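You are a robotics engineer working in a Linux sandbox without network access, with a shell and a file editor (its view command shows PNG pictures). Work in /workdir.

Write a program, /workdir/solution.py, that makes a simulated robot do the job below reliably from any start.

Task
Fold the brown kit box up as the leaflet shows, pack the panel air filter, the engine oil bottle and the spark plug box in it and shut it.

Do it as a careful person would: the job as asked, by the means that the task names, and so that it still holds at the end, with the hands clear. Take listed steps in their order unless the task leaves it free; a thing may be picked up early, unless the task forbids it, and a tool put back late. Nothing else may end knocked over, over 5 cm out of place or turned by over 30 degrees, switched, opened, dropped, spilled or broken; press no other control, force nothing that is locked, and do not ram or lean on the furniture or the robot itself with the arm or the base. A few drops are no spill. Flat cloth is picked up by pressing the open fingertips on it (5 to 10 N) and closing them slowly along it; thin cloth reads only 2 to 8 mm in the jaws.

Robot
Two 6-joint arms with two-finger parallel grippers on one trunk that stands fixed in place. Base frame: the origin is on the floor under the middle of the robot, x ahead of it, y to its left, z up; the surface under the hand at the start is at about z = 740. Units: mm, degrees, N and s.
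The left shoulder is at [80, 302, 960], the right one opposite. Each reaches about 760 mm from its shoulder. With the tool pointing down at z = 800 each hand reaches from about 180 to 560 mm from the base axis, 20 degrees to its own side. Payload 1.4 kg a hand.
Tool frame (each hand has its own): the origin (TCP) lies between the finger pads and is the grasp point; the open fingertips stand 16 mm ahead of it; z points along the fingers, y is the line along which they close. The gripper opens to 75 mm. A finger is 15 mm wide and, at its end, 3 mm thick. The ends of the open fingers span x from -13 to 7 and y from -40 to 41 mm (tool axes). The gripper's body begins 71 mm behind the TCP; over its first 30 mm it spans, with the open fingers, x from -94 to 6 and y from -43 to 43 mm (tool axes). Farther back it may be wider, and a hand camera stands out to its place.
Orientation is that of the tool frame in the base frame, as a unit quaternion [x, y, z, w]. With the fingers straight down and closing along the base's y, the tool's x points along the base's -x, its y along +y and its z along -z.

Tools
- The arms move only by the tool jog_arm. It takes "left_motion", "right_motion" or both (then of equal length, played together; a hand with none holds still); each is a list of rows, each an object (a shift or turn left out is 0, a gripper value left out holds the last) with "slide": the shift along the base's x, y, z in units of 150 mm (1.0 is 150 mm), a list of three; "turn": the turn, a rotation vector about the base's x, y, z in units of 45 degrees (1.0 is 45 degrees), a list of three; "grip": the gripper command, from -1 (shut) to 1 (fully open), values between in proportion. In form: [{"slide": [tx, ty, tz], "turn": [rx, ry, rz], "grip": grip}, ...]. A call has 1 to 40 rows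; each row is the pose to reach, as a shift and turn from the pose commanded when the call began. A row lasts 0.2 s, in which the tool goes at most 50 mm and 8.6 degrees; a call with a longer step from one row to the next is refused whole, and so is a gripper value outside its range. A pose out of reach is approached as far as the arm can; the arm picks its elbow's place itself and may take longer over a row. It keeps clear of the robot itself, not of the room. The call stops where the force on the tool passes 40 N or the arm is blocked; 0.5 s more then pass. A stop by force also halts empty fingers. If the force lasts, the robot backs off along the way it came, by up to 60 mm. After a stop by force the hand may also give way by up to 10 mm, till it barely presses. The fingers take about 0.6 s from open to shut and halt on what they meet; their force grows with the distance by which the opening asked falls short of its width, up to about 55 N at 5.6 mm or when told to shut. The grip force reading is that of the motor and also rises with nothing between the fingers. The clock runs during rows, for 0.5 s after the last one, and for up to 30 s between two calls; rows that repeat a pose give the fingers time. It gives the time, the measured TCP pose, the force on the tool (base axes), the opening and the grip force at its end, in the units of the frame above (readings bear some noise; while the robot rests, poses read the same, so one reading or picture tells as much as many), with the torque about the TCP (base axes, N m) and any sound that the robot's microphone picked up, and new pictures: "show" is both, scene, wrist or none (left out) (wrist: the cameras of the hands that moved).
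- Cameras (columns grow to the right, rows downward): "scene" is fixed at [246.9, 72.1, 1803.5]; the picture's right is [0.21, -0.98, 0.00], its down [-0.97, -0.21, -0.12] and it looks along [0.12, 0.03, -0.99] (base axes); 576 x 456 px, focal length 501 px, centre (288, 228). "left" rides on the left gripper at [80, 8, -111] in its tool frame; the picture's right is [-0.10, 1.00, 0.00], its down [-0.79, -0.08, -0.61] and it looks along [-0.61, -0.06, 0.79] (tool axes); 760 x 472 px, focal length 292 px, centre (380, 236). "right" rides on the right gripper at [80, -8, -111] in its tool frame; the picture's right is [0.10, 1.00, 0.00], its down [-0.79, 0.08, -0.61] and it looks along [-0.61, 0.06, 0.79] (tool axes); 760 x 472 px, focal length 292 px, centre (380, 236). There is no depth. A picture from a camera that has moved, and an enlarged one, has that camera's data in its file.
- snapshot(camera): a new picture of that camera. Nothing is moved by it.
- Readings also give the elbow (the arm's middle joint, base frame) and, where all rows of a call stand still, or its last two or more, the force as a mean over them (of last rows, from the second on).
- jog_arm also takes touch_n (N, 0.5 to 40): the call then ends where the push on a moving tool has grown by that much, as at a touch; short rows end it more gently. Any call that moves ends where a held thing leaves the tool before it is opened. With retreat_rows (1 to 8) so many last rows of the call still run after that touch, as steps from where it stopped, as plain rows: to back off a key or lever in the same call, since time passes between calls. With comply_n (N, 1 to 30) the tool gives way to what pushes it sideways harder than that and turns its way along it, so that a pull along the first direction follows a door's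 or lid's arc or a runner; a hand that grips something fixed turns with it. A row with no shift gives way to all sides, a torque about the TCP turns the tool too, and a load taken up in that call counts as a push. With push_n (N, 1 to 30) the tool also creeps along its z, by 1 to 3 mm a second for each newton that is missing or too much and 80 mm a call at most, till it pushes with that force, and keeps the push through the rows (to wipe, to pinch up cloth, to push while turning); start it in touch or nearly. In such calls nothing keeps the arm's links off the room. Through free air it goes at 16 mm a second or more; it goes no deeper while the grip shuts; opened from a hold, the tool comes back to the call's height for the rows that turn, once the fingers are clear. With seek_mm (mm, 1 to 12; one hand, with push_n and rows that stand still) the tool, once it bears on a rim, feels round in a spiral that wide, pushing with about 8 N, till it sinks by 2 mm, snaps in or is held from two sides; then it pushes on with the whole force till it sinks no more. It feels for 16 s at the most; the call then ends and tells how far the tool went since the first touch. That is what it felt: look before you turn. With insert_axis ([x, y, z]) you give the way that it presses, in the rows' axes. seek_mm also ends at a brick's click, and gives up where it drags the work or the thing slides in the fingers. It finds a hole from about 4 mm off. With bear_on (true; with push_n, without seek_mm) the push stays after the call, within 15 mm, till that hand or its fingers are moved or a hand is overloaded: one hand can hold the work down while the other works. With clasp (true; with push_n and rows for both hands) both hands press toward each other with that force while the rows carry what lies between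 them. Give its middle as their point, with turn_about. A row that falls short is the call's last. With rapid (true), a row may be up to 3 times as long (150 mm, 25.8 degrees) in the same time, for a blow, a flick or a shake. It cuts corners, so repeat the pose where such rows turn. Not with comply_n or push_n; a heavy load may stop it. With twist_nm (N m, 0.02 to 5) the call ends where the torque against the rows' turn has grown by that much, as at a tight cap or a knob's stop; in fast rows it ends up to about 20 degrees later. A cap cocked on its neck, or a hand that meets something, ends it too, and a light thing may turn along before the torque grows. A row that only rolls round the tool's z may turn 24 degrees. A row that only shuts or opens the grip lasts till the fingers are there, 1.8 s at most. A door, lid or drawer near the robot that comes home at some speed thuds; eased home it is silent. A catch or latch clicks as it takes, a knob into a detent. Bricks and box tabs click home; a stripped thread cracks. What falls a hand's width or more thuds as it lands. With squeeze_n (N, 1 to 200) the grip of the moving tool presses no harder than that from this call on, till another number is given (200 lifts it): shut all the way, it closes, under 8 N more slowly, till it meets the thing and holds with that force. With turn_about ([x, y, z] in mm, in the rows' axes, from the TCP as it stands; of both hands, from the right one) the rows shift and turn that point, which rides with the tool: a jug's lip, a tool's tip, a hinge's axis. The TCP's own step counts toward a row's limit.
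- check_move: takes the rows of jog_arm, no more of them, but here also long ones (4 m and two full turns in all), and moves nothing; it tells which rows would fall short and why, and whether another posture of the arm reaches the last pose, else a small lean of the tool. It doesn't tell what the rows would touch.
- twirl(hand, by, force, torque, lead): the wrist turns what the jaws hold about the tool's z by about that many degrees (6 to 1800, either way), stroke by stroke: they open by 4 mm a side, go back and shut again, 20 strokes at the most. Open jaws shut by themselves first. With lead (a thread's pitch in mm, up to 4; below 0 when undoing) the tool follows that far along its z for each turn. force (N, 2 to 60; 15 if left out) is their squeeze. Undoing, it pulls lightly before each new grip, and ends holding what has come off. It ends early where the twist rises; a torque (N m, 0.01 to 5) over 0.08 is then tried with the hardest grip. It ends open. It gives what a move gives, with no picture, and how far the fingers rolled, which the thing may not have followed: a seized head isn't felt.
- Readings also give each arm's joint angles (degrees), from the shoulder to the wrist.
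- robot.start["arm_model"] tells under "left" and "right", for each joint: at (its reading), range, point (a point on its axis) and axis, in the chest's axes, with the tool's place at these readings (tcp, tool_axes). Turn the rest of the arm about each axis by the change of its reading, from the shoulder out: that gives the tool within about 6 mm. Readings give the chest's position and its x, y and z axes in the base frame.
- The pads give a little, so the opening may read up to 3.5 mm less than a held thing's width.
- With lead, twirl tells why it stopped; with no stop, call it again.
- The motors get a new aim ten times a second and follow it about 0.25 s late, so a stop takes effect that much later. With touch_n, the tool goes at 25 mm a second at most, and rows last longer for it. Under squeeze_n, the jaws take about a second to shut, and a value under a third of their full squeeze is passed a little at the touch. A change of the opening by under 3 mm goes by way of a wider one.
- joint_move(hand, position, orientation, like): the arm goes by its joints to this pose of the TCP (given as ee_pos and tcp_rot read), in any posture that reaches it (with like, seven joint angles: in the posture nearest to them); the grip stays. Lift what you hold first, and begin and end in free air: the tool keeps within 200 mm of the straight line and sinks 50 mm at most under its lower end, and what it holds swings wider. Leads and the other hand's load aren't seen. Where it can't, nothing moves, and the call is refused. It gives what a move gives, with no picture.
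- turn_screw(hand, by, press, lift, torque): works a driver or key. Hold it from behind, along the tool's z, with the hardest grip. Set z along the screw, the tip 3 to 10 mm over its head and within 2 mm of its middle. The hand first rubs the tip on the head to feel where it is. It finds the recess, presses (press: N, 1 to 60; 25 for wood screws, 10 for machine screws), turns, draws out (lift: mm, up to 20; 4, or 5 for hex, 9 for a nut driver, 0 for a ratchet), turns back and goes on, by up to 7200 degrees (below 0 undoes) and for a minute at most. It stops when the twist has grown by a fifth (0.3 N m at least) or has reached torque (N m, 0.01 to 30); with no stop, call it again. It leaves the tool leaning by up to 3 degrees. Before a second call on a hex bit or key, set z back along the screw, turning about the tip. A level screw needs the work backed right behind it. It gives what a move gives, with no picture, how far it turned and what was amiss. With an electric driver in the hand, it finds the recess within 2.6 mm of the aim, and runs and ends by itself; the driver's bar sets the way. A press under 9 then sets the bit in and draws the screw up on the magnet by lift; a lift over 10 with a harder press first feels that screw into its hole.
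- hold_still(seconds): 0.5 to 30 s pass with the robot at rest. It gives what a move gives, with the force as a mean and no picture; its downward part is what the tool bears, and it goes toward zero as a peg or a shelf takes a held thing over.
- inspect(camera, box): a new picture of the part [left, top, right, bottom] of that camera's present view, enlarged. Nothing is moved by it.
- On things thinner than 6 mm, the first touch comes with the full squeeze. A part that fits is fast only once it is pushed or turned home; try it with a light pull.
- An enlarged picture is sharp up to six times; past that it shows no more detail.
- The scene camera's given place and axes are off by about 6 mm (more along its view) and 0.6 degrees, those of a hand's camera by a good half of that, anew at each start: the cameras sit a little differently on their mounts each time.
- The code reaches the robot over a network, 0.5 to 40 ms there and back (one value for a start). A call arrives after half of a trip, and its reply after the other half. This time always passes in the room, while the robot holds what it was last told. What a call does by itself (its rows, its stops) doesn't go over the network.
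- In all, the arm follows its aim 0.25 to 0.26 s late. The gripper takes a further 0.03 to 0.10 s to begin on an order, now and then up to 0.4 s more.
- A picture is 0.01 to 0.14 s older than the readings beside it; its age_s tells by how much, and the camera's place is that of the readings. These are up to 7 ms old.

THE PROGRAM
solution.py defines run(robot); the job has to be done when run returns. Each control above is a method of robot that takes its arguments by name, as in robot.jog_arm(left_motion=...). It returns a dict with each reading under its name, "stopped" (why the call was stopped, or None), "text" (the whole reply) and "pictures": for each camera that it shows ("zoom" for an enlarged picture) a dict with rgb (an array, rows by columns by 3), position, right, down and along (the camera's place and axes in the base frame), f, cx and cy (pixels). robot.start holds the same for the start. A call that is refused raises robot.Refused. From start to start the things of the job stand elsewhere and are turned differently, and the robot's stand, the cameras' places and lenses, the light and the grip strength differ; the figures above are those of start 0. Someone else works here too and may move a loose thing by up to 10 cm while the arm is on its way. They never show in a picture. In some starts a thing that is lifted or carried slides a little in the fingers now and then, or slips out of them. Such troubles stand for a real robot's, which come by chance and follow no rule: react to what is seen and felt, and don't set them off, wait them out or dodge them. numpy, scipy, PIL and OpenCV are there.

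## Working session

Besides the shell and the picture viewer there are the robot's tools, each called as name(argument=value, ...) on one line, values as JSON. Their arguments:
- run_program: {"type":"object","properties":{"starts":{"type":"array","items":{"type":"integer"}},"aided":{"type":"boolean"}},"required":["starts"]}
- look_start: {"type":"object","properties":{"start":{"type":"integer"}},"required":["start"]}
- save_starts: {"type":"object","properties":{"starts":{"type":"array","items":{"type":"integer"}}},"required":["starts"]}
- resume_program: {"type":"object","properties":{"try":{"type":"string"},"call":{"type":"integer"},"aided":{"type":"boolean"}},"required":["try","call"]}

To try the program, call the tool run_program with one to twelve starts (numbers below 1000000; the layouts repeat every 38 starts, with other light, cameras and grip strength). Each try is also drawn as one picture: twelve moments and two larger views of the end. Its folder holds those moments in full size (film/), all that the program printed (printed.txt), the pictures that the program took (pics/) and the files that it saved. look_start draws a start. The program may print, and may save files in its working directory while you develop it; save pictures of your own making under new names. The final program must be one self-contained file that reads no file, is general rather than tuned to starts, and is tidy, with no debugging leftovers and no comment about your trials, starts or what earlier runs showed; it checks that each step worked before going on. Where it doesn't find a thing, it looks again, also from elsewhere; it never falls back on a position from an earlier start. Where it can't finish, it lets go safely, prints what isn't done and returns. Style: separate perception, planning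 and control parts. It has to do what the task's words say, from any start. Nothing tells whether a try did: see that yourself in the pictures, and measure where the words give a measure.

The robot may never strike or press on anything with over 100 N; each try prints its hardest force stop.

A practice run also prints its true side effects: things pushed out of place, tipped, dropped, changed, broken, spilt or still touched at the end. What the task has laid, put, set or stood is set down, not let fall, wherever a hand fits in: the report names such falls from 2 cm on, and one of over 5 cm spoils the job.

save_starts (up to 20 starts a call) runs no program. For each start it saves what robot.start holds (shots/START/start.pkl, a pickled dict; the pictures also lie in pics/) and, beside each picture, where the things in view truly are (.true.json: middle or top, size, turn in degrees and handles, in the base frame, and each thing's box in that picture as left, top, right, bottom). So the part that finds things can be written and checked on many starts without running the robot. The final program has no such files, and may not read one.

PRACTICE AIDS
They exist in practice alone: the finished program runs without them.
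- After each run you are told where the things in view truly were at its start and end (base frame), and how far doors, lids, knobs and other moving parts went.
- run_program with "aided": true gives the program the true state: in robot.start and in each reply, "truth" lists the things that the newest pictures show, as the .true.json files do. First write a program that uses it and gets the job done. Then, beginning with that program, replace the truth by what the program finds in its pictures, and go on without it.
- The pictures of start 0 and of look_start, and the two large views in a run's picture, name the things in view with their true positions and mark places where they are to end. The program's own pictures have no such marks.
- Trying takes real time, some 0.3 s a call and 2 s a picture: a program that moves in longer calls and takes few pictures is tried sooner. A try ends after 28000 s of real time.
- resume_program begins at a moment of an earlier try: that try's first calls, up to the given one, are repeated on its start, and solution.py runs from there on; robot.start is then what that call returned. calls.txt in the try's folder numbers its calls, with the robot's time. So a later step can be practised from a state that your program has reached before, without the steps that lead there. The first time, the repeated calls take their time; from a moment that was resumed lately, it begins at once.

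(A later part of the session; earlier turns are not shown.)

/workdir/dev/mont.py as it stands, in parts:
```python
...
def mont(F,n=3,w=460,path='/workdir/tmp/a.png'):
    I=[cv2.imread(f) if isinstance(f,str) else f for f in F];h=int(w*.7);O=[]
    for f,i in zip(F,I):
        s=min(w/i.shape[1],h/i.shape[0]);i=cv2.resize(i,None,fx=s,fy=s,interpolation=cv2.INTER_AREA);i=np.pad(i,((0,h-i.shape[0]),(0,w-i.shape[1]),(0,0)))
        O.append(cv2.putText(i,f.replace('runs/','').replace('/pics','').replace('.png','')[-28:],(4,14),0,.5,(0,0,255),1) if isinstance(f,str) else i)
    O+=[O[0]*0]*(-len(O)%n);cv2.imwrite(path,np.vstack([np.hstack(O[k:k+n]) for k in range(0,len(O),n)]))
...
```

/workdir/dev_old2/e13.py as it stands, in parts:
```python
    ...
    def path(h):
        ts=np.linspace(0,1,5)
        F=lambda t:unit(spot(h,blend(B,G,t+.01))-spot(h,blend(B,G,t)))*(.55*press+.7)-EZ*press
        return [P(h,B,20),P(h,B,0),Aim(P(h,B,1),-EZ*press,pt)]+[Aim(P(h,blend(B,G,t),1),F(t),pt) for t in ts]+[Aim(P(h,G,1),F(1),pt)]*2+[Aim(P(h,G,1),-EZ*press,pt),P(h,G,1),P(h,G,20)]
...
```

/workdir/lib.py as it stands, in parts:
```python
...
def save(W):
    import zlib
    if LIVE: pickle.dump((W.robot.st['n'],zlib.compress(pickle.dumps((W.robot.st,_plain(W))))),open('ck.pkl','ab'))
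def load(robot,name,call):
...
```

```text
truly, parts that move: brown kit box right front ear turns from 90 (shut) to 0 (open) degrees: -0 at the start, -17.8 to 172 on the way, 89.5 at the end; brown kit box right inner wall turns from 90 (shut) to 0 (open) degrees: 0 at the start, 0 to 111.6 on the way, 86.8 at the end; brown kit box right wall top turns from 90 (shut) to 0 (open) degrees: 0 at the start, 0 to 97.9 on the way, 92.5 at the end; brown kit box right outer wall turns from 90 (shut) to 0 (open) degrees: -0 at the start, -0.1 to 90.7 on the way, 89.5 at the end; brown kit box front wall turns from 90 (shut) to 0 (open) degrees: -0 at the start, -0 to 142.7 on the way, 84.9 at the end; brown kit box right back ear turns from 90 (shut) to 0 (open) degrees: 0 at the start, -7.6 to 172 on the way, 89.5 at the end; brown kit box left inner wall turns from 90 (shut) to 0 (open) degrees: 0 at the start, 0 to 108.7 on the way, 85.9 at the end; brown kit box left front ear turns from 90 (shut) to 0 (open) degrees: -0 at the start, -17.8 to 172 on the way, 89.5 at the end
Trying to pack the panel air filter: the left hand missed the panel air filter
The box is folded, packed and shut.

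start 60353: the program ran to its end; ended at 680 s after 502 calls; force stops 2, the hardest at 42 N; side effects: none; picture: runs/143_start60353/film.png
truly, at the start (base frame, mm): brown kit box middle [463.0, 31.0, 741.0], turned -121.0 degrees; panel air filter middle [358.0, 297.0, 750.0], turned 96.0 degrees; brown kit box inside top [467.0, 29.0, 743.0], turned -121.0 degrees; engine oil bottle middle [567.0, -331.0, 752.0], turned -145.0 degrees; spark plug box middle [698.0, 150.0, 752.0], turned -91.0 degrees; brown kit box right front ear middle [330.0, -24.0, 741.0], turned to -0.0 degrees (shut 90.0, open 0.0); brown kit box right inner wall middle [368.0, -129.0, 741.0], turned to 0.0 degrees (shut 90.0, open 0.0); brown kit box right wall top middle [384.0, -102.0, 741.0], turned to 0.0 degrees (shut 90.0, open 0.0); brown kit box right outer wall middle [401.0, -74.0, 741.0], turned to -0.0 degrees (shut 90.0, open 0.0); brown kit box left front ear middle [448.0, 175.0, 741.0], turned to -0.0 degrees (shut 90.0, open 0.0); brown kit box front wall middle [388.0, 76.0, 741.0], turned to 0.0 degrees (shut 90.0, open 0.0); brown kit box right back ear middle [479.0, -113.0, 741.0], turned to 0.0 degrees (shut 90.0, open 0.0); brown kit box left outer wall middle [526.0, 136.0, 741.0], turned to -0.0 degrees (shut 90.0, open 0.0); brown kit box left wall top middle [543.0, 164.0, 741.0], turned to 0.0 degrees (shut 90.0, open 0.0); brown kit box left inner wall middle [559.0, 192.0, 741.0], turned to 0.0 degrees (shut 90.0, open 0.0); brown kit box back wall middle [539.0, -14.0, 741.0], turned to -0.0 degrees (shut 90.0, open 0.0)
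truly, at the end (base frame, mm): brown kit box middle [417.0, 4.0, 741.0], turned -89.0 degrees; engine oil bottle middle [421.0, -47.0, 755.0], turned -178.0 degrees; spark plug box middle [419.0, 3.0, 755.0], turned -180.0 degrees; brown kit box right wall top middle [418.0, -87.0, 799.0], turned to 92.8 degrees (shut 90.0, open 0.0); brown kit box right front ear middle [383.0, -87.0, 771.0], turned to 89.5 degrees (shut 90.0, open 0.0); brown kit box left wall top middle [416.0, 94.0, 799.0], turned to 93.8 degrees (shut 90.0, open 0.0); brown kit box left front ear middle [380.0, 93.0, 771.0], turned to 89.5 degrees (shut 90.0, open 0.0); brown kit box right outer wall middle [418.0, -90.0, 771.0], turned to 89.5 degrees (shut 90.0, open 0.0); brown kit box left outer wall middle [416.0, 97.0, 771.0], turned to 89.5 degrees (shut 90.0, open 0.0); brown kit box right inner wall middle [418.0, -83.0, 771.0], turned to 86.5 degrees (shut 90.0, open 0.0); brown kit box left inner wall middle [416.0, 90.0, 771.0], turned to 85.5 degrees (shut 90.0, open 0.0); brown kit box right lid wing middle [421.0, -79.0, 776.0], turned to 88.9 degrees (shut 90.0, open 0.0); brown kit box left lid wing middle [419.0, 86.0, 776.0], turned to 88.9 degrees (shut 90.0, open 0.0)
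truly, parts that move: brown kit box right front ear turns from 90 (shut) to 0 (open) degrees: -0 at the start, -17.2 to 172 on the way, 89.5 at the end; brown kit box right inner wall turns from 90 (shut) to 0 (open) degrees: 0 at the start, 0 to 110.5 on the way, 86.5 at the end; brown kit box right wall top turns from 90 (shut) to 0 (open) degrees: 0 at the start, 0 to 98.7 on the way, 92.8 at the end; brown kit box right outer wall turns from 90 (shut) to 0 (open) degrees: -0 at the start, -0 to 90.7 on the way, 89.5 at the end; brown kit box left front ear turns from 90 (shut) to 0 (open) degrees: -0 at the start, -17.2 to 172 on the way, 89.5 at the end; brown kit box front wall turns from 90 (shut) to 0 (open) degrees: 0 at the start, 0 to 142.5 on the way, 84.9 at the end; brown kit box right back ear turns from 90 (shut) to 0 (open) degrees: 0 at the start, -6.9 to 169 on the way, 89.5 at the end; brown kit box left outer wall turns from 90 (shut) to 0 (open) degrees: -0 at the start, -0 to 90.8 on the way, 89.5 at the end
The box is folded, packed and shut.

start 60470: the program ran to its end; ended at 745 s after 551 calls; force stops 2, the hardest at 44 N; side effects: none; picture: runs/143_start60470/film.png
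truly, at the start (base frame, mm): brown kit box middle [327.0, -94.0, 741.0], turned -92.0 degrees; panel air filter middle [264.0, 256.0, 750.0], turned 151.0 degrees; brown kit box inside top [331.0, -94.0, 743.0], turned -92.0 degrees; engine oil bottle middle [401.0, -337.0, 752.0], turned -144.0 degrees; spark plug box middle [424.0, 191.0, 752.0], turned -59.0 degrees; brown kit box left inner wall middle [333.0, 93.0, 741.0], turned to 0.0 degrees (shut 90.0, open 0.0); brown kit box left wall top middle [332.0, 61.0, 741.0], turned to 0.0 degrees (shut 90.0, open 0.0); brown kit box left outer wall middle [331.0, 28.0, 741.0], turned to -0.0 degrees (shut 90.0, open 0.0); brown kit box left front ear middle [244.0, 25.0, 741.0], turned to -0.0 degrees (shut 90.0, open 0.0); brown kit box left back ear middle [417.0, 19.0, 741.0], turned to 0.0 degrees (shut 90.0, open 0.0); brown kit box front wall middle [239.0, -91.0, 741.0], turned to 0.0 degrees (shut 90.0, open 0.0); brown kit box right front ear middle [236.0, -207.0, 741.0], turned to -0.0 degrees (shut 90.0, open 0.0); brown kit box left lid wing middle [506.0, 4.0, 741.0], turned to 0.0 degrees (shut 90.0, open 0.0); brown kit box right outer wall middle [323.0, -216.0, 741.0], turned to -0.0 degrees (shut 90.0, open 0.0); brown kit box back wall middle [415.0, -97.0, 741.0], turned to -0.0 degrees (shut 90.0, open 0.0); brown kit box right wall top middle [322.0, -249.0, 741.0], turned to 0.0 degrees (shut 90.0, open 0.0)
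truly, at the end (base frame, mm): brown kit box middle [424.0, 0.0, 741.0], turned -92.0 degrees; engine oil bottle middle [426.0, -47.0, 755.0], turned -179.0 degrees; spark plug box middle [427.0, 1.0, 755.0], turned -1.0 degrees; brown kit box right wall top middle [422.0, -90.0, 799.0], turned to 92.6 degrees (shut 90.0, open 0.0); brown kit box right front ear middle [386.0, -89.0, 771.0], turned to 89.5 degrees (shut 90.0, open 0.0); brown kit box left front ear middle [391.0, 91.0, 771.0], turned to 89.5 degrees (shut 90.0, open 0.0); brown kit box left wall top middle [427.0, 90.0, 799.0], turned to 91.1 degrees (shut 90.0, open 0.0); brown kit box right outer wall middle [422.0, -93.0, 771.0], turned to 89.5 degrees (shut 90.0, open 0.0); brown kit box left outer wall middle [427.0, 94.0, 771.0], turned to 89.5 degrees (shut 90.0, open 0.0); brown kit box right inner wall middle [422.0, -86.0, 771.0], turned to 86.7 degrees (shut 90.0, open 0.0); brown kit box right lid wing middle [427.0, -82.0, 776.0], turned to 88.9 degrees (shut 90.0, open 0.0); brown kit box left inner wall middle [427.0, 87.0, 771.0], turned to 88.2 degrees (shut 90.0, open 0.0); brown kit box left lid wing middle [431.0, 83.0, 776.0], turned to 88.9 degrees (shut 90.0, open 0.0)
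truly, parts that move: brown kit box left inner wall turns from 90 (shut) to 0 (open) degrees: 0 at the start, -0.1 to 110.9 on the way, 88.2 at the end; brown kit box left wall top turns from 90 (shut) to 0 (open) degrees: 0 at the start, 0 to 92.5 on the way, 91.1 at the end; brown kit box left outer wall turns from 90 (shut) to 0 (open) degrees: -0 at the start, -0 to 91 on the way, 89.5 at the end; brown kit box left front ear turns from 90 (shut) to 0 (open) degrees: -0 at the start, -14.3 to 172 on the way, 89.5 at the end; brown kit box left back ear turns from 90 (shut) to 0 (open) degrees: 0 at the start, -4 to 171.5 on the way, 89.5 at the end; brown kit box front wall turns from 90 (shut) to 0 (open) degrees: 0 at the start, 0 to 141.6 on the way, 84.7 at the end; brown kit box right front ear turns from 90 (shut) to 0 (open) degrees: -0 at the start, -14.3 to 172 on the way, 89.5 at the end; brown kit box left lid wing turns from 90 (shut) to 0 (open) degrees: 0 at the start, -0.2 to 90.5 on the way, 88.9 at the end
The box is folded, packed and shut.

start 60626: the program ran to its end; ended at 702 s after 524 calls; force stops 2, the hardest at 46 N; side effects: none; picture: runs/143_start60626/film.png
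truly, at the start (base frame, mm): brown kit box middle [349.0, -46.0, 741.0], turned -108.0 degrees; panel air filter middle [292.0, 293.0, 750.0], turned 81.0 degrees; brown kit box inside top [353.0, -47.0, 743.0], turned -108.0 degrees; engine oil bottle middle [431.0, -340.0, 752.0], turned 133.0 degrees; spark plug box middle [573.0, 160.0, 752.0], turned 71.0 degrees; brown kit box left front ear middle [303.0, 92.0, 741.0], turned to -0.0 degrees (shut 90.0, open 0.0); brown kit box left outer wall middle [387.0, 71.0, 741.0], turned to -0.0 degrees (shut 90.0, open 0.0); brown kit box left wall top middle [397.0, 101.0, 741.0], turned to 0.0 degrees (shut 90.0, open 0.0); brown kit box left inner wall middle [407.0, 132.0, 741.0], turned to 0.0 degrees (shut 90.0, open 0.0); brown kit box right outer wall middle [311.0, -162.0, 741.0], turned to -0.0 degrees (shut 90.0, open 0.0); brown kit box right wall top middle [300.0, -193.0, 741.0], turned to 0.0 degrees (shut 90.0, open 0.0); brown kit box front wall middle [265.0, -18.0, 741.0], turned to 0.0 degrees (shut 90.0, open 0.0); brown kit box right front ear middle [230.0, -129.0, 741.0], turned to -0.0 degrees (shut 90.0, open 0.0); brown kit box right inner wall middle [290.0, -223.0, 741.0], turned to 0.0 degrees (shut 90.0, open 0.0); brown kit box right back ear middle [395.0, -183.0, 741.0], turned to 0.0 degrees (shut 90.0, open 0.0); brown kit box left back ear middle [467.0, 37.0, 741.0], turned to 0.0 degrees (shut 90.0, open 0.0)
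truly, at the end (base frame, mm): brown kit box middle [426.0, 2.0, 741.0], turned -90.0 degrees; engine oil bottle middle [431.0, -47.0, 755.0], turned -177.0 degrees; spark plug box middle [430.0, 1.0, 755.0], turned 1.0 degrees; brown kit box left wall top middle [425.0, 92.0, 800.0], turned to 86.7 degrees (shut 90.0, open 0.0); brown kit box left front ear middle [390.0, 92.0, 771.0], turned to 89.5 degrees (shut 90.0, open 0.0); brown kit box right wall top middle [427.0, -88.0, 799.0], turned to 92.7 degrees (shut 90.0, open 0.0); brown kit box right front ear middle [392.0, -88.0, 771.0], turned to 89.5 degrees (shut 90.0, open 0.0); brown kit box left outer wall middle [425.0, 96.0, 771.0], turned to 89.5 degrees (shut 90.0, open 0.0); brown kit box left inner wall middle [425.0, 89.0, 771.0], turned to 92.6 degrees (shut 90.0, open 0.0); brown kit box right outer wall middle [427.0, -91.0, 771.0], turned to 89.5 degrees (shut 90.0, open 0.0); brown kit box left lid wing middle [429.0, 85.0, 776.0], turned to 88.9 degrees (shut 90.0, open 0.0); brown kit box right inner wall middle [427.0, -84.0, 771.0], turned to 86.6 degrees (shut 90.0, open 0.0); brown kit box right lid wing middle [430.0, -80.0, 776.0], turned to 88.9 degrees (shut 90.0, open 0.0)
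truly, parts that move: brown kit box left front ear turns from 90 (shut) to 0 (open) degrees: -0 at the start, -11.1 to 172 on the way, 89.5 at the end; brown kit box left outer wall turns from 90 (shut) to 0 (open) degrees: -0 at the start, -0 to 90.7 on the way, 89.5 at the end; brown kit box left wall top turns from 90 (shut) to 0 (open) degrees: 0 at the start, 0 to 88.1 on the way, 86.7 at the end; brown kit box left inner wall turns from 90 (shut) to 0 (open) degrees: 0 at the start, 0 to 111.5 on the way, 92.6 at the end; brown kit box right outer wall turns from 90 (shut) to 0 (open) degrees: -0 at the start, -0 to 90.7 on the way, 89.5 at the end; brown kit box right wall top turns from 90 (shut) to 0 (open) degrees: 0 at the start, -0.1 to 94.1 on the way, 92.7 at the end; brown kit box front wall turns from 90 (shut) to 0 (open) degrees: 0 at the start, 0 to 140.1 on the way, 85.6 at the end; brown kit box right front ear turns from 90 (shut) to 0 (open) degrees: -0 at the start, -11.1 to 172 on the way, 89.5 at the end
The box is folded, packed and shut.

start 60782: the program ran to its end; ended at 706 s after 504 calls; force stops 1, the hardest at 46 N; side effects: none; picture: runs/143_start60782/film.png
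truly, at the start (base frame, mm): brown kit box middle [395.0, 50.0, 741.0], turned -103.0 degrees; panel air filter middle [624.0, 298.0, 750.0], turned 89.0 degrees; brown kit box inside top [399.0, 49.0, 743.0], turned -103.0 degrees; engine oil bottle middle [614.0, -149.0, 752.0], turned -11.0 degrees; spark plug box middle [498.0, 354.0, 752.0], turned 75.0 degrees; brown kit box right outer wall middle [367.0, -69.0, 741.0], turned to -0.0 degrees (shut 90.0, open 0.0); brown kit box right front ear middle [284.0, -43.0, 741.0], turned to -0.0 degrees (shut 90.0, open 0.0); brown kit box right wall top middle [360.0, -100.0, 741.0], turned to 0.0 degrees (shut 90.0, open 0.0); brown kit box right inner wall middle [353.0, -131.0, 741.0], turned to 0.0 degrees (shut 90.0, open 0.0); brown kit box left front ear middle [337.0, 183.0, 741.0], turned to -0.0 degrees (shut 90.0, open 0.0); brown kit box right back ear middle [453.0, -82.0, 741.0], turned to 0.0 degrees (shut 90.0, open 0.0); brown kit box front wall middle [310.0, 70.0, 741.0], turned to 0.0 degrees (shut 90.0, open 0.0); brown kit box left inner wall middle [438.0, 232.0, 741.0], turned to 0.0 degrees (shut 90.0, open 0.0); brown kit box left wall top middle [431.0, 201.0, 741.0], turned to 0.0 degrees (shut 90.0, open 0.0); brown kit box left outer wall middle [423.0, 170.0, 741.0], turned to -0.0 degrees (shut 90.0, open 0.0); brown kit box back wall middle [481.0, 30.0, 741.0], turned to -0.0 degrees (shut 90.0, open 0.0)
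truly, at the end (base frame, mm): brown kit box middle [415.0, -1.0, 741.0], turned -89.0 degrees; engine oil bottle middle [423.0, -52.0, 755.0], turned 4.0 degrees; spark plug box middle [416.0, -3.0, 755.0], turned 1.0 degrees; brown kit box left wall top middle [414.0, 89.0, 799.0], turned to 91.5 degrees (shut 90.0, open 0.0); brown kit box left front ear middle [378.0, 88.0, 772.0], turned to 89.5 degrees (shut 90.0, open 0.0); brown kit box right front ear middle [382.0, -92.0, 772.0], turned to 89.5 degrees (shut 90.0, open 0.0); brown kit box right wall top middle [417.0, -92.0, 799.0], turned to 92.3 degrees (shut 90.0, open 0.0); brown kit box left outer wall middle [414.0, 92.0, 771.0], turned to 89.5 degrees (shut 90.0, open 0.0); brown kit box right outer wall middle [417.0, -95.0, 771.0], turned to 89.5 degrees (shut 90.0, open 0.0); brown kit box left inner wall middle [414.0, 85.0, 771.0], turned to 87.8 degrees (shut 90.0, open 0.0); brown kit box left lid wing middle [418.0, 81.0, 776.0], turned to 88.9 degrees (shut 90.0, open 0.0); brown kit box right inner wall middle [417.0, -88.0, 771.0], turned to 87.0 degrees (shut 90.0, open 0.0); brown kit box right lid wing middle [421.0, -84.0, 776.0], turned to 88.9 degrees (shut 90.0, open 0.0)
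truly, parts that move: brown kit box right outer wall turns from 90 (shut) to 0 (open) degrees: -0 at the start, -0 to 90.7 on the way, 89.5 at the end; brown kit box right front ear turns from 90 (shut) to 0 (open) degrees: -0 at the start, -14.5 to 172 on the way, 89.5 at the end; brown kit box right wall top turns from 90 (shut) to 0 (open) degrees: 0 at the start, 0 to 94.7 on the way, 92.3 at the end; brown kit box right inner wall turns from 90 (shut) to 0 (open) degrees: 0 at the start, 0 to 111.4 on the way, 87 at the end; brown kit box left front ear turns from 90 (shut) to 0 (open) degrees: -0 at the start, -14.5 to 172 on the way, 89.5 at the end; brown kit box right back ear turns from 90 (shut) to 0 (open) degrees: 0 at the start, -6.4 to 168.6 on the way, 89.5 at the end; brown kit box front wall turns from 90 (shut) to 0 (open) degrees: 0 at the start, 0 to 141.7 on the way, 84.7 at the end; brown kit box left inner wall turns from 90 (shut) to 0 (open) degrees: 0 at the start, 0 to 108.4 on the way, 87.8 at the end
The box is folded, packed and shut.

start 60977: the program ran to its end; ended at 693 s after 505 calls; force stops 2, the hardest at 41 N; side effects: none; picture: runs/143_start60977/film.png
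truly, at the start (base frame, mm): brown kit box middle [418.0, -51.0, 741.0], turned -137.0 degrees; panel air filter middle [671.0, 37.0, 750.0], turned 94.0 degrees; brown kit box inside top [421.0, -54.0, 743.0], turned -137.0 degrees; engine oil bottle middle [327.0, -282.0, 752.0], turned -142.0 degrees; spark plug box middle [518.0, 201.0, 752.0], turned -127.0 degrees; brown kit box right outer wall middle [329.0, -135.0, 741.0], turned to -0.0 degrees (shut 90.0, open 0.0); brown kit box right wall top middle [306.0, -158.0, 741.0], turned to 0.0 degrees (shut 90.0, open 0.0); brown kit box right inner wall middle [282.0, -180.0, 741.0], turned to 0.0 degrees (shut 90.0, open 0.0); brown kit box right front ear middle [274.0, -68.0, 741.0], turned to -0.0 degrees (shut 90.0, open 0.0); brown kit box right back ear middle [393.0, -194.0, 741.0], turned to 0.0 degrees (shut 90.0, open 0.0); brown kit box front wall middle [358.0, 12.0, 741.0], turned to 0.0 degrees (shut 90.0, open 0.0); brown kit box back wall middle [479.0, -115.0, 741.0], turned to -0.0 degrees (shut 90.0, open 0.0); brown kit box left front ear middle [442.0, 92.0, 741.0], turned to -0.0 degrees (shut 90.0, open 0.0); brown kit box right lid wing middle [464.0, -250.0, 741.0], turned to 0.0 degrees (shut 90.0, open 0.0); brown kit box lid middle [538.0, -178.0, 741.0], turned to -0.0 degrees (shut 90.0, open 0.0); brown kit box left outer wall middle [507.0, 33.0, 741.0], turned to -0.0 degrees (shut 90.0, open 0.0)
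truly, at the end (base frame, mm): brown kit box middle [439.0, 6.0, 741.0], turned -88.0 degrees; engine oil bottle middle [442.0, -42.0, 755.0], turned -176.0 degrees; spark plug box middle [441.0, 6.0, 755.0], turned -179.0 degrees; brown kit box left wall top middle [436.0, 96.0, 800.0], turned to 89.9 degrees (shut 90.0, open 0.0); brown kit box left front ear middle [400.0, 95.0, 772.0], turned to 89.5 degrees (shut 90.0, open 0.0); brown kit box right front ear middle [406.0, -85.0, 772.0], turned to 89.5 degrees (shut 90.0, open 0.0); brown kit box right wall top middle [441.0, -85.0, 799.0], turned to 92.5 degrees (shut 90.0, open 0.0); brown kit box left outer wall middle [436.0, 99.0, 771.0], turned to 89.5 degrees (shut 90.0, open 0.0); brown kit box left inner wall middle [436.0, 92.0, 771.0], turned to 89.4 degrees (shut 90.0, open 0.0); brown kit box left lid wing middle [439.0, 88.0, 776.0], turned to 88.9 degrees (shut 90.0, open 0.0); brown kit box right outer wall middle [441.0, -88.0, 771.0], turned to 89.5 degrees (shut 90.0, open 0.0); brown kit box right inner wall middle [441.0, -81.0, 771.0], turned to 86.8 degrees (shut 90.0, open 0.0); brown kit box right lid wing middle [444.0, -77.0, 776.0], turned to 88.9 degrees (shut 90.0, open 0.0); box leaflet middle [645.0, -404.0, 873.0], turned -136.0 degrees
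truly, parts that move: brown kit box right outer wall turns from 90 (shut) to 0 (open) degrees: -0 at the start, -0 to 90.7 on the way, 89.5 at the end; brown kit box right wall top turns from 90 (shut) to 0 (open) degrees: 0 at the start, 0 to 95.8 on the way, 92.5 at the end; brown kit box right inner wall turns from 90 (shut) to 0 (open) degrees: 0 at the start, 0 to 107.7 on the way, 86.8 at the end; brown kit box right front ear turns from 90 (shut) to 0 (open) degrees: -0 at the start, -14 to 172 on the way, 89.5 at the end; brown kit box right back ear turns from 90 (shut) to 0 (open) degrees: 0 at the start, -7 to 172 on the way, 89.5 at the end; brown kit box front wall turns from 90 (shut) to 0 (open) degrees: 0 at the start, 0 to 141.5 on the way, 84.6 at the end; brown kit box back wall turns from 90 (shut) to 0 (open) degrees: -0 at the start, -0 to 138.9 on the way, 88.2 at the end; brown kit box left front ear turns from 90 (shut) to 0 (open) degrees: -0 at the start, -14 to 172 on the way, 89.5 at the end
The box is folded, packed and shut.

start 61055: the program ran to its end; ended at 764 s after 561 calls; force stops 1, the hardest at 44 N; side effects: none; picture: runs/143_start61055/film.png
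truly, at the start (base frame, mm): brown kit box middle [361.0, -11.0, 741.0], turned 42.0 degrees; panel air filter middle [426.0, 366.0, 750.0], turned 75.0 degrees; brown kit box inside top [359.0, -8.0, 743.0], turned 42.0 degrees; engine oil bottle middle [282.0, -325.0, 752.0], turned -146.0 degrees; spark plug box middle [270.0, 320.0, 752.0], turned 28.0 degrees; brown kit box right lid wing middle [322.0, 189.0, 741.0], turned to 0.0 degrees (shut 90.0, open 0.0); brown kit box right back ear middle [391.0, 131.0, 741.0], turned to 0.0 degrees (shut 90.0, open 0.0); brown kit box lid middle [246.0, 119.0, 741.0], turned to -0.0 degrees (shut 90.0, open 0.0); brown kit box tuck flap middle [191.0, 181.0, 741.0], turned to -0.0 degrees (shut 90.0, open 0.0); brown kit box left outer wall middle [270.0, -92.0, 741.0], turned to -0.0 degrees (shut 90.0, open 0.0); brown kit box left wall top middle [245.0, -114.0, 741.0], turned to 0.0 degrees (shut 90.0, open 0.0); brown kit box left back ear middle [217.0, -23.0, 741.0], turned to 0.0 degrees (shut 90.0, open 0.0); brown kit box back wall middle [303.0, 55.0, 741.0], turned to -0.0 degrees (shut 90.0, open 0.0); brown kit box left inner wall middle [221.0, -135.0, 741.0], turned to 0.0 degrees (shut 90.0, open 0.0); brown kit box left front ear middle [332.0, -153.0, 741.0], turned to -0.0 degrees (shut 90.0, open 0.0); brown kit box right outer wall middle [453.0, 70.0, 741.0], turned to -0.0 degrees (shut 90.0, open 0.0)
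truly, at the end (base frame, mm): brown kit box middle [430.0, 2.0, 741.0], turned -86.0 degrees; engine oil bottle middle [436.0, -48.0, 755.0], turned -171.0 degrees; spark plug box middle [432.0, 1.0, 755.0], turned 4.0 degrees; brown kit box left wall top middle [423.0, 92.0, 799.0], turned to 93.7 degrees (shut 90.0, open 0.0); brown kit box left front ear middle [388.0, 89.0, 771.0], turned to 89.5 degrees (shut 90.0, open 0.0); brown kit box right front ear middle [402.0, -91.0, 771.0], turned to 89.5 degrees (shut 90.0, open 0.0); brown kit box right wall top middle [437.0, -88.0, 799.0], turned to 92.6 degrees (shut 90.0, open 0.0); brown kit box left outer wall middle [422.0, 95.0, 771.0], turned to 89.5 degrees (shut 90.0, open 0.0); brown kit box left inner wall middle [423.0, 88.0, 771.0], turned to 85.6 degrees (shut 90.0, open 0.0); brown kit box left lid wing middle [428.0, 84.0, 776.0], turned to 88.9 degrees (shut 90.0, open 0.0); brown kit box right outer wall middle [437.0, -92.0, 771.0], turned to 89.5 degrees (shut 90.0, open 0.0); brown kit box right inner wall middle [436.0, -84.0, 771.0], turned to 86.7 degrees (shut 90.0, open 0.0); brown kit box right lid wing middle [440.0, -80.0, 776.0], turned to 88.9 degrees (shut 90.0, open 0.0)
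truly, parts that move: brown kit box right lid wing turns from 90 (shut) to 0 (open) degrees: 0 at the start, -0.2 to 99 on the way, 88.9 at the end; brown kit box right back ear turns from 90 (shut) to 0 (open) degrees: 0 at the start, -9.8 to 171.9 on the way, 89.5 at the end; brown kit box lid turns from 90 (shut) to 0 (open) degrees: -0 at the start, -29 to 95.4 on the way, 95.4 at the end; brown kit box tuck flap turns from 90 (shut) to 0 (open) degrees: -0 at the start, -1.4 to 107.3 on the way, 83.6 at the end; brown kit box left outer wall turns from 90 (shut) to 0 (open) degrees: -0 at the start, -0 to 90.8 on the way, 89.5 at the end; brown kit box left wall top turns from 90 (shut) to 0 (open) degrees: 0 at the start, 0 to 94.9 on the way, 93.7 at the end; brown kit box left back ear turns from 90 (shut) to 0 (open) degrees: 0 at the start, -6.7 to 171 on the way, 89.5 at the end; brown kit box back wall turns from 90 (shut) to 0 (open) degrees: -0 at the start, -0 to 140.3 on the way, 86.9 at the end
The box is folded, packed and shut.

start 61094: the program ran to its end; ended at 692 s after 496 calls; force stops 0; side effects: none; picture: runs/143_start61094/film.png
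truly, at the start (base frame, mm): brown kit box middle [467.0, 11.0, 741.0], turned 131.0 degrees; panel air filter middle [673.0, 252.0, 750.0], turned -147.0 degrees; brown kit box inside top [464.0, 9.0, 743.0], turned 131.0 degrees; engine oil bottle middle [499.0, -359.0, 752.0], turned 148.0 degrees; spark plug box middle [403.0, 401.0, 752.0], turned -110.0 degrees; brown kit box lid middle [336.0, -104.0, 741.0], turned to -0.0 degrees (shut 90.0, open 0.0); brown kit box right inner wall middle [344.0, 152.0, 741.0], turned to 0.0 degrees (shut 90.0, open 0.0); brown kit box tuck flap middle [274.0, -158.0, 741.0], turned to -0.0 degrees (shut 90.0, open 0.0); brown kit box right wall top middle [365.0, 128.0, 741.0], turned to 0.0 degrees (shut 90.0, open 0.0); brown kit box right lid wing middle [267.0, -27.0, 741.0], turned to 0.0 degrees (shut 90.0, open 0.0); brown kit box back wall middle [401.0, -47.0, 741.0], turned to -0.0 degrees (shut 90.0, open 0.0); brown kit box right outer wall middle [386.0, 104.0, 741.0], turned to -0.0 degrees (shut 90.0, open 0.0); brown kit box left lid wing middle [403.0, -182.0, 741.0], turned to 0.0 degrees (shut 90.0, open 0.0); brown kit box right front ear middle [456.0, 156.0, 741.0], turned to -0.0 degrees (shut 90.0, open 0.0); brown kit box right back ear middle [325.0, 41.0, 741.0], turned to 0.0 degrees (shut 90.0, open 0.0); brown kit box left back ear middle [479.0, -133.0, 741.0], turned to 0.0 degrees (shut 90.0, open 0.0)
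truly, at the end (base frame, mm): brown kit box middle [424.0, 0.0, 741.0], turned -90.0 degrees; engine oil bottle middle [425.0, -48.0, 755.0], turned -176.0 degrees; spark plug box middle [426.0, 0.0, 755.0], turned 179.0 degrees; brown kit box left wall top middle [425.0, 90.0, 799.0], turned to 93.7 degrees (shut 90.0, open 0.0); brown kit box left front ear middle [389.0, 90.0, 771.0], turned to 89.5 degrees (shut 90.0, open 0.0); brown kit box right wall top middle [424.0, -91.0, 799.0], turned to 92.8 degrees (shut 90.0, open 0.0); brown kit box right front ear middle [389.0, -90.0, 771.0], turned to 89.5 degrees (shut 90.0, open 0.0); brown kit box left outer wall middle [425.0, 93.0, 771.0], turned to 89.5 degrees (shut 90.0, open 0.0); brown kit box right outer wall middle [424.0, -94.0, 771.0], turned to 89.5 degrees (shut 90.0, open 0.0); brown kit box left inner wall middle [425.0, 86.0, 771.0], turned to 85.5 degrees (shut 90.0, open 0.0); brown kit box right inner wall middle [424.0, -87.0, 771.0], turned to 86.5 degrees (shut 90.0, open 0.0); brown kit box left lid wing middle [428.0, 82.0, 776.0], turned to 88.9 degrees (shut 90.0, open 0.0); brown kit box right lid wing middle [428.0, -83.0, 776.0], turned to 88.9 degrees (shut 90.0, open 0.0)
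truly, parts that move: brown kit box lid turns from 90 (shut) to 0 (open) degrees: -0 at the start, -26.8 to 94.5 on the way, 94.4 at the end; brown kit box right inner wall turns from 90 (shut) to 0 (open) degrees: 0 at the start, 0 to 109 on the way, 86.5 at the end; brown kit box tuck flap turns from 90 (shut) to 0 (open) degrees: -0 at the start, -1.3 to 107.7 on the way, 84.6 at the end; brown kit box right wall top turns from 90 (shut) to 0 (open) degrees: 0 at the start, 0 to 95.3 on the way, 92.8 at the end; brown kit box right lid wing turns from 90 (shut) to 0 (open) degrees: 0 at the start, -0.4 to 95.5 on the way, 88.9 at the end; brown kit box back wall turns from 90 (shut) to 0 (open) degrees: -0 at the start, -0 to 139.2 on the way, 87.9 at the end; brown kit box right outer wall turns from 90 (shut) to 0 (open) degrees: -0 at the start, -1.1 to 90.7 on the way, 89.5 at the end; brown kit box left lid wing turns from 90 (shut) to 0 (open) degrees: 0 at the start, -0.3 to 89.7 on the way, 88.9 at the end
Trying to pack the engine oil bottle: stopped in row 7 (right hand): the held thing left the tool; the commanded pose is now the measured one
The box is folded, packed and shut.

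start 61250: the program ran to its end; ended at 795 s after 600 calls; force stops 1, the hardest at 40 N; side effects: none; picture: runs/143_start61250/film.png
truly, at the start (base frame, mm): brown kit box middle [388.0, -102.0, 741.0], turned 112.0 degrees; panel air filter middle [473.0, 212.0, 750.0], turned -146.0 degrees; brown kit box inside top [384.0, -104.0, 743.0], turned 112.0 degrees; engine oil bottle middle [374.0, -400.0, 752.0], turned -132.0 degrees; spark plug box middle [316.0, 186.0, 752.0], turned 89.0 degrees; brown kit box left back ear middle [351.0, -242.0, 741.0], turned to 0.0 degrees (shut 90.0, open 0.0); brown kit box back wall middle [306.0, -135.0, 741.0], turned to -0.0 degrees (shut 90.0, open 0.0); brown kit box left outer wall middle [433.0, -216.0, 741.0], turned to -0.0 degrees (shut 90.0, open 0.0); brown kit box left lid wing middle [263.0, -264.0, 741.0], turned to 0.0 degrees (shut 90.0, open 0.0); brown kit box left wall top middle [445.0, -246.0, 741.0], turned to 0.0 degrees (shut 90.0, open 0.0); brown kit box lid middle [226.0, -167.0, 741.0], turned to -0.0 degrees (shut 90.0, open 0.0); brown kit box right inner wall middle [318.0, 71.0, 741.0], turned to 0.0 degrees (shut 90.0, open 0.0); brown kit box left inner wall middle [457.0, -275.0, 741.0], turned to 0.0 degrees (shut 90.0, open 0.0); brown kit box right wall top middle [330.0, 42.0, 741.0], turned to 0.0 degrees (shut 90.0, open 0.0); brown kit box left front ear middle [511.0, -177.0, 741.0], turned to -0.0 degrees (shut 90.0, open 0.0); brown kit box front wall middle [469.0, -69.0, 741.0], turned to 0.0 degrees (shut 90.0, open 0.0)
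truly, at the end (base frame, mm): brown kit box middle [429.0, 0.0, 741.0], turned -93.0 degrees; engine oil bottle middle [430.0, -51.0, 755.0], turned -177.0 degrees; spark plug box middle [430.0, -1.0, 755.0], turned 177.0 degrees; brown kit box left front ear middle [398.0, 91.0, 771.0], turned to 89.5 degrees (shut 90.0, open 0.0); brown kit box left wall top middle [433.0, 90.0, 799.0], turned to 92.0 degrees (shut 90.0, open 0.0); brown kit box right wall top middle [425.0, -91.0, 799.0], turned to 93.2 degrees (shut 90.0, open 0.0); brown kit box right front ear middle [390.0, -89.0, 771.0], turned to 89.5 degrees (shut 90.0, open 0.0); brown kit box left outer wall middle [434.0, 93.0, 771.0], turned to 89.5 degrees (shut 90.0, open 0.0); brown kit box right outer wall middle [425.0, -94.0, 771.0], turned to 89.5 degrees (shut 90.0, open 0.0); brown kit box left inner wall middle [433.0, 86.0, 771.0], turned to 87.3 degrees (shut 90.0, open 0.0); brown kit box left lid wing middle [436.0, 82.0, 776.0], turned to 88.9 degrees (shut 90.0, open 0.0); brown kit box right inner wall middle [425.0, -87.0, 771.0], turned to 86.1 degrees (shut 90.0, open 0.0); brown kit box right lid wing middle [429.0, -83.0, 776.0], turned to 88.9 degrees (shut 90.0, open 0.0)
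truly, parts that move: brown kit box left back ear turns from 90 (shut) to 0 (open) degrees: 0 at the start, -9.3 to 168.1 on the way, 89.5 at the end; brown kit box back wall turns from 90 (shut) to 0 (open) degrees: -0 at the start, -0.1 to 140.1 on the way, 87.9 at the end; brown kit box left outer wall turns from 90 (shut) to 0 (open) degrees: -0 at the start, -0 to 90.7 on the way, 89.5 at the end; brown kit box left lid wing turns from 90 (shut) to 0 (open) degrees: 0 at the start, 0 to 94.4 on the way, 88.9 at the end; brown kit box left wall top turns from 90 (shut) to 0 (open) degrees: 0 at the start, 0 to 93.5 on the way, 92 at the end; brown kit box lid turns from 90 (shut) to 0 (open) degrees: -0 at the start, -26.3 to 94.4 on the way, 94.4 at the end; brown kit box right inner wall turns from 90 (shut) to 0 (open) degrees: 0 at the start, 0 to 107.9 on the way, 86.1 at the end; brown kit box left inner wall turns from 90 (shut) to 0 (open) degrees: 0 at the start, 0 to 111.2 on the way, 87.3 at the end
Trying to pack the spark plug box: the left hand missed the spark plug box
The box is folded, packed and shut.

start 61289: the program ran to its end; ended at 656 s after 454 calls; force stops 0; side effects: none; picture: runs/143_start61289/film.png
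truly, at the start (base frame, mm): brown kit box middle [459.0, -99.0, 741.0], turned 49.0 degrees; panel air filter middle [490.0, 309.0, 750.0], turned 64.0 degrees; brown kit box inside top [456.0, -96.0, 743.0], turned 49.0 degrees; engine oil bottle middle [573.0, -353.0, 752.0], turned 87.0 degrees; spark plug box middle [631.0, 279.0, 752.0], turned 126.0 degrees; brown kit box left lid wing middle [259.0, -60.0, 741.0], turned to 0.0 degrees (shut 90.0, open 0.0); brown kit box left back ear middle [317.0, -128.0, 741.0], turned to 0.0 degrees (shut 90.0, open 0.0); brown kit box lid middle [328.0, 17.0, 741.0], turned to -0.0 degrees (shut 90.0, open 0.0); brown kit box back wall middle [393.0, -40.0, 741.0], turned to -0.0 degrees (shut 90.0, open 0.0); brown kit box left outer wall middle [378.0, -191.0, 741.0], turned to -0.0 degrees (shut 90.0, open 0.0); brown kit box left wall top middle [356.0, -215.0, 741.0], turned to 0.0 degrees (shut 90.0, open 0.0); brown kit box left inner wall middle [335.0, -239.0, 741.0], turned to 0.0 degrees (shut 90.0, open 0.0); brown kit box tuck flap middle [266.0, 71.0, 741.0], turned to -0.0 degrees (shut 90.0, open 0.0); brown kit box left front ear middle [447.0, -243.0, 741.0], turned to -0.0 degrees (shut 90.0, open 0.0); brown kit box right lid wing middle [395.0, 95.0, 741.0], turned to 0.0 degrees (shut 90.0, open 0.0); brown kit box right back ear middle [470.0, 46.0, 741.0], turned to 0.0 degrees (shut 90.0, open 0.0)
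truly, at the end (base frame, mm): brown kit box middle [431.0, -6.0, 741.0], turned -87.0 degrees; engine oil bottle middle [434.0, -52.0, 755.0], turned 4.0 degrees; spark plug box middle [430.0, -9.0, 755.0], turned -176.0 degrees; brown kit box right front ear middle [401.0, -98.0, 771.0], turned to 89.5 degrees (shut 90.0, open 0.0); brown kit box left wall top middle [425.0, 84.0, 799.0], turned to 91.5 degrees (shut 90.0, open 0.0); brown kit box right wall top middle [436.0, -96.0, 799.0], turned to 93.2 degrees (shut 90.0, open 0.0); brown kit box left front ear middle [390.0, 82.0, 771.0], turned to 89.5 degrees (shut 90.0, open 0.0); brown kit box left outer wall middle [425.0, 87.0, 771.0], turned to 89.5 degrees (shut 90.0, open 0.0); brown kit box right outer wall middle [436.0, -99.0, 771.0], turned to 89.5 degrees (shut 90.0, open 0.0); brown kit box left inner wall middle [426.0, 80.0, 771.0], turned to 88.0 degrees (shut 90.0, open 0.0); brown kit box right inner wall middle [436.0, -92.0, 771.0], turned to 86.1 degrees (shut 90.0, open 0.0); brown kit box left lid wing middle [429.0, 76.0, 776.0], turned to 88.7 degrees (shut 90.0, open 0.0); brown kit box right lid wing middle [439.0, -88.0, 776.0], turned to 88.9 degrees (shut 90.0, open 0.0); brown kit box front wall middle [369.0, -10.0, 770.0], turned to 84.7 degrees (shut 90.0, open 0.0)
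truly, parts that move: brown kit box left lid wing turns from 90 (shut) to 0 (open) degrees: 0 at the start, -0.2 to 90.2 on the way, 88.7 at the end; brown kit box left back ear turns from 90 (shut) to 0 (open) degrees: 0 at the start, -4.9 to 171.9 on the way, 89.5 at the end; brown kit box lid turns from 90 (shut) to 0 (open) degrees: -0 at the start, -28.2 to 94.4 on the way, 94.4 at the end; brown kit box back wall turns from 90 (shut) to 0 (open) degrees: -0 at the start, -0.1 to 139.3 on the way, 87.9 at the end; brown kit box left outer wall turns from 90 (shut) to 0 (open) degrees: -0 at the start, -0 to 90.8 on the way, 89.5 at the end; brown kit box left wall top turns from 90 (shut) to 0 (open) degrees: 0 at the start, 0 to 94.4 on the way, 91.5 at the end; brown kit box left inner wall turns from 90 (shut) to 0 (open) degrees: 0 at the start, 0 to 107.1 on the way, 88 at the end; brown kit box tuck flap turns from 90 (shut) to 0 (open) degrees: -0 at the start, -1.3 to 107.1 on the way, 84.7 at the end
Trying to move the panel air filter aside: the panel air filter has moved
The box is folded, packed and shut.
```

```bash
cd /workdir; cmp solution.py runs/143_start61289/solution.py && echo same; ls runs/143_start61094/film; cat > tmp/ends.py <<'E'
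import glob,json,os
from PIL import Image, ImageDraw
W,H=260,210
ds=sorted(glob.glob('runs/143_start*'))
im=Image.new('RGB',(W*6,H*4))
for k,d in enumerate(ds):
    z=[(f,json.load(open(f))) for f in sorted(glob.glob(d+'/pics/*_zoom.json'))]
    z=[(f,j) for f,j in z if j['position'][2]>1250]
    n=[int(os.path.basename(f).split('_')[0]) for f,j in z]
    last_survey=max(i for i in range(len(n)-1) if n[i+1]==n[i]+1)
    for m,i in enumerate((last_survey-1,-1)):
        p=Image.open(z[i][0][:-4]+'png').convert('RGB'); p.thumbnail((W,H)); xy=((k%3*2+m)*W,k//3*H)
        im.paste(p,xy); ImageDraw.Draw(im).text((xy[0]+3,xy[1]+3),d[-5:]+(' packed',' end')[m],fill='red')
im.save('tmp/mont.png')
E
python3 tmp/ends.py
```

```text
same
00_0s.png
01_29s.png
02_52s.png
03_75s.png
04_108s.png
05_156s.png
06_221s.png
07_316s.png
08_443s.png
09_524s.png
10_615s.png
11_692s.png
```

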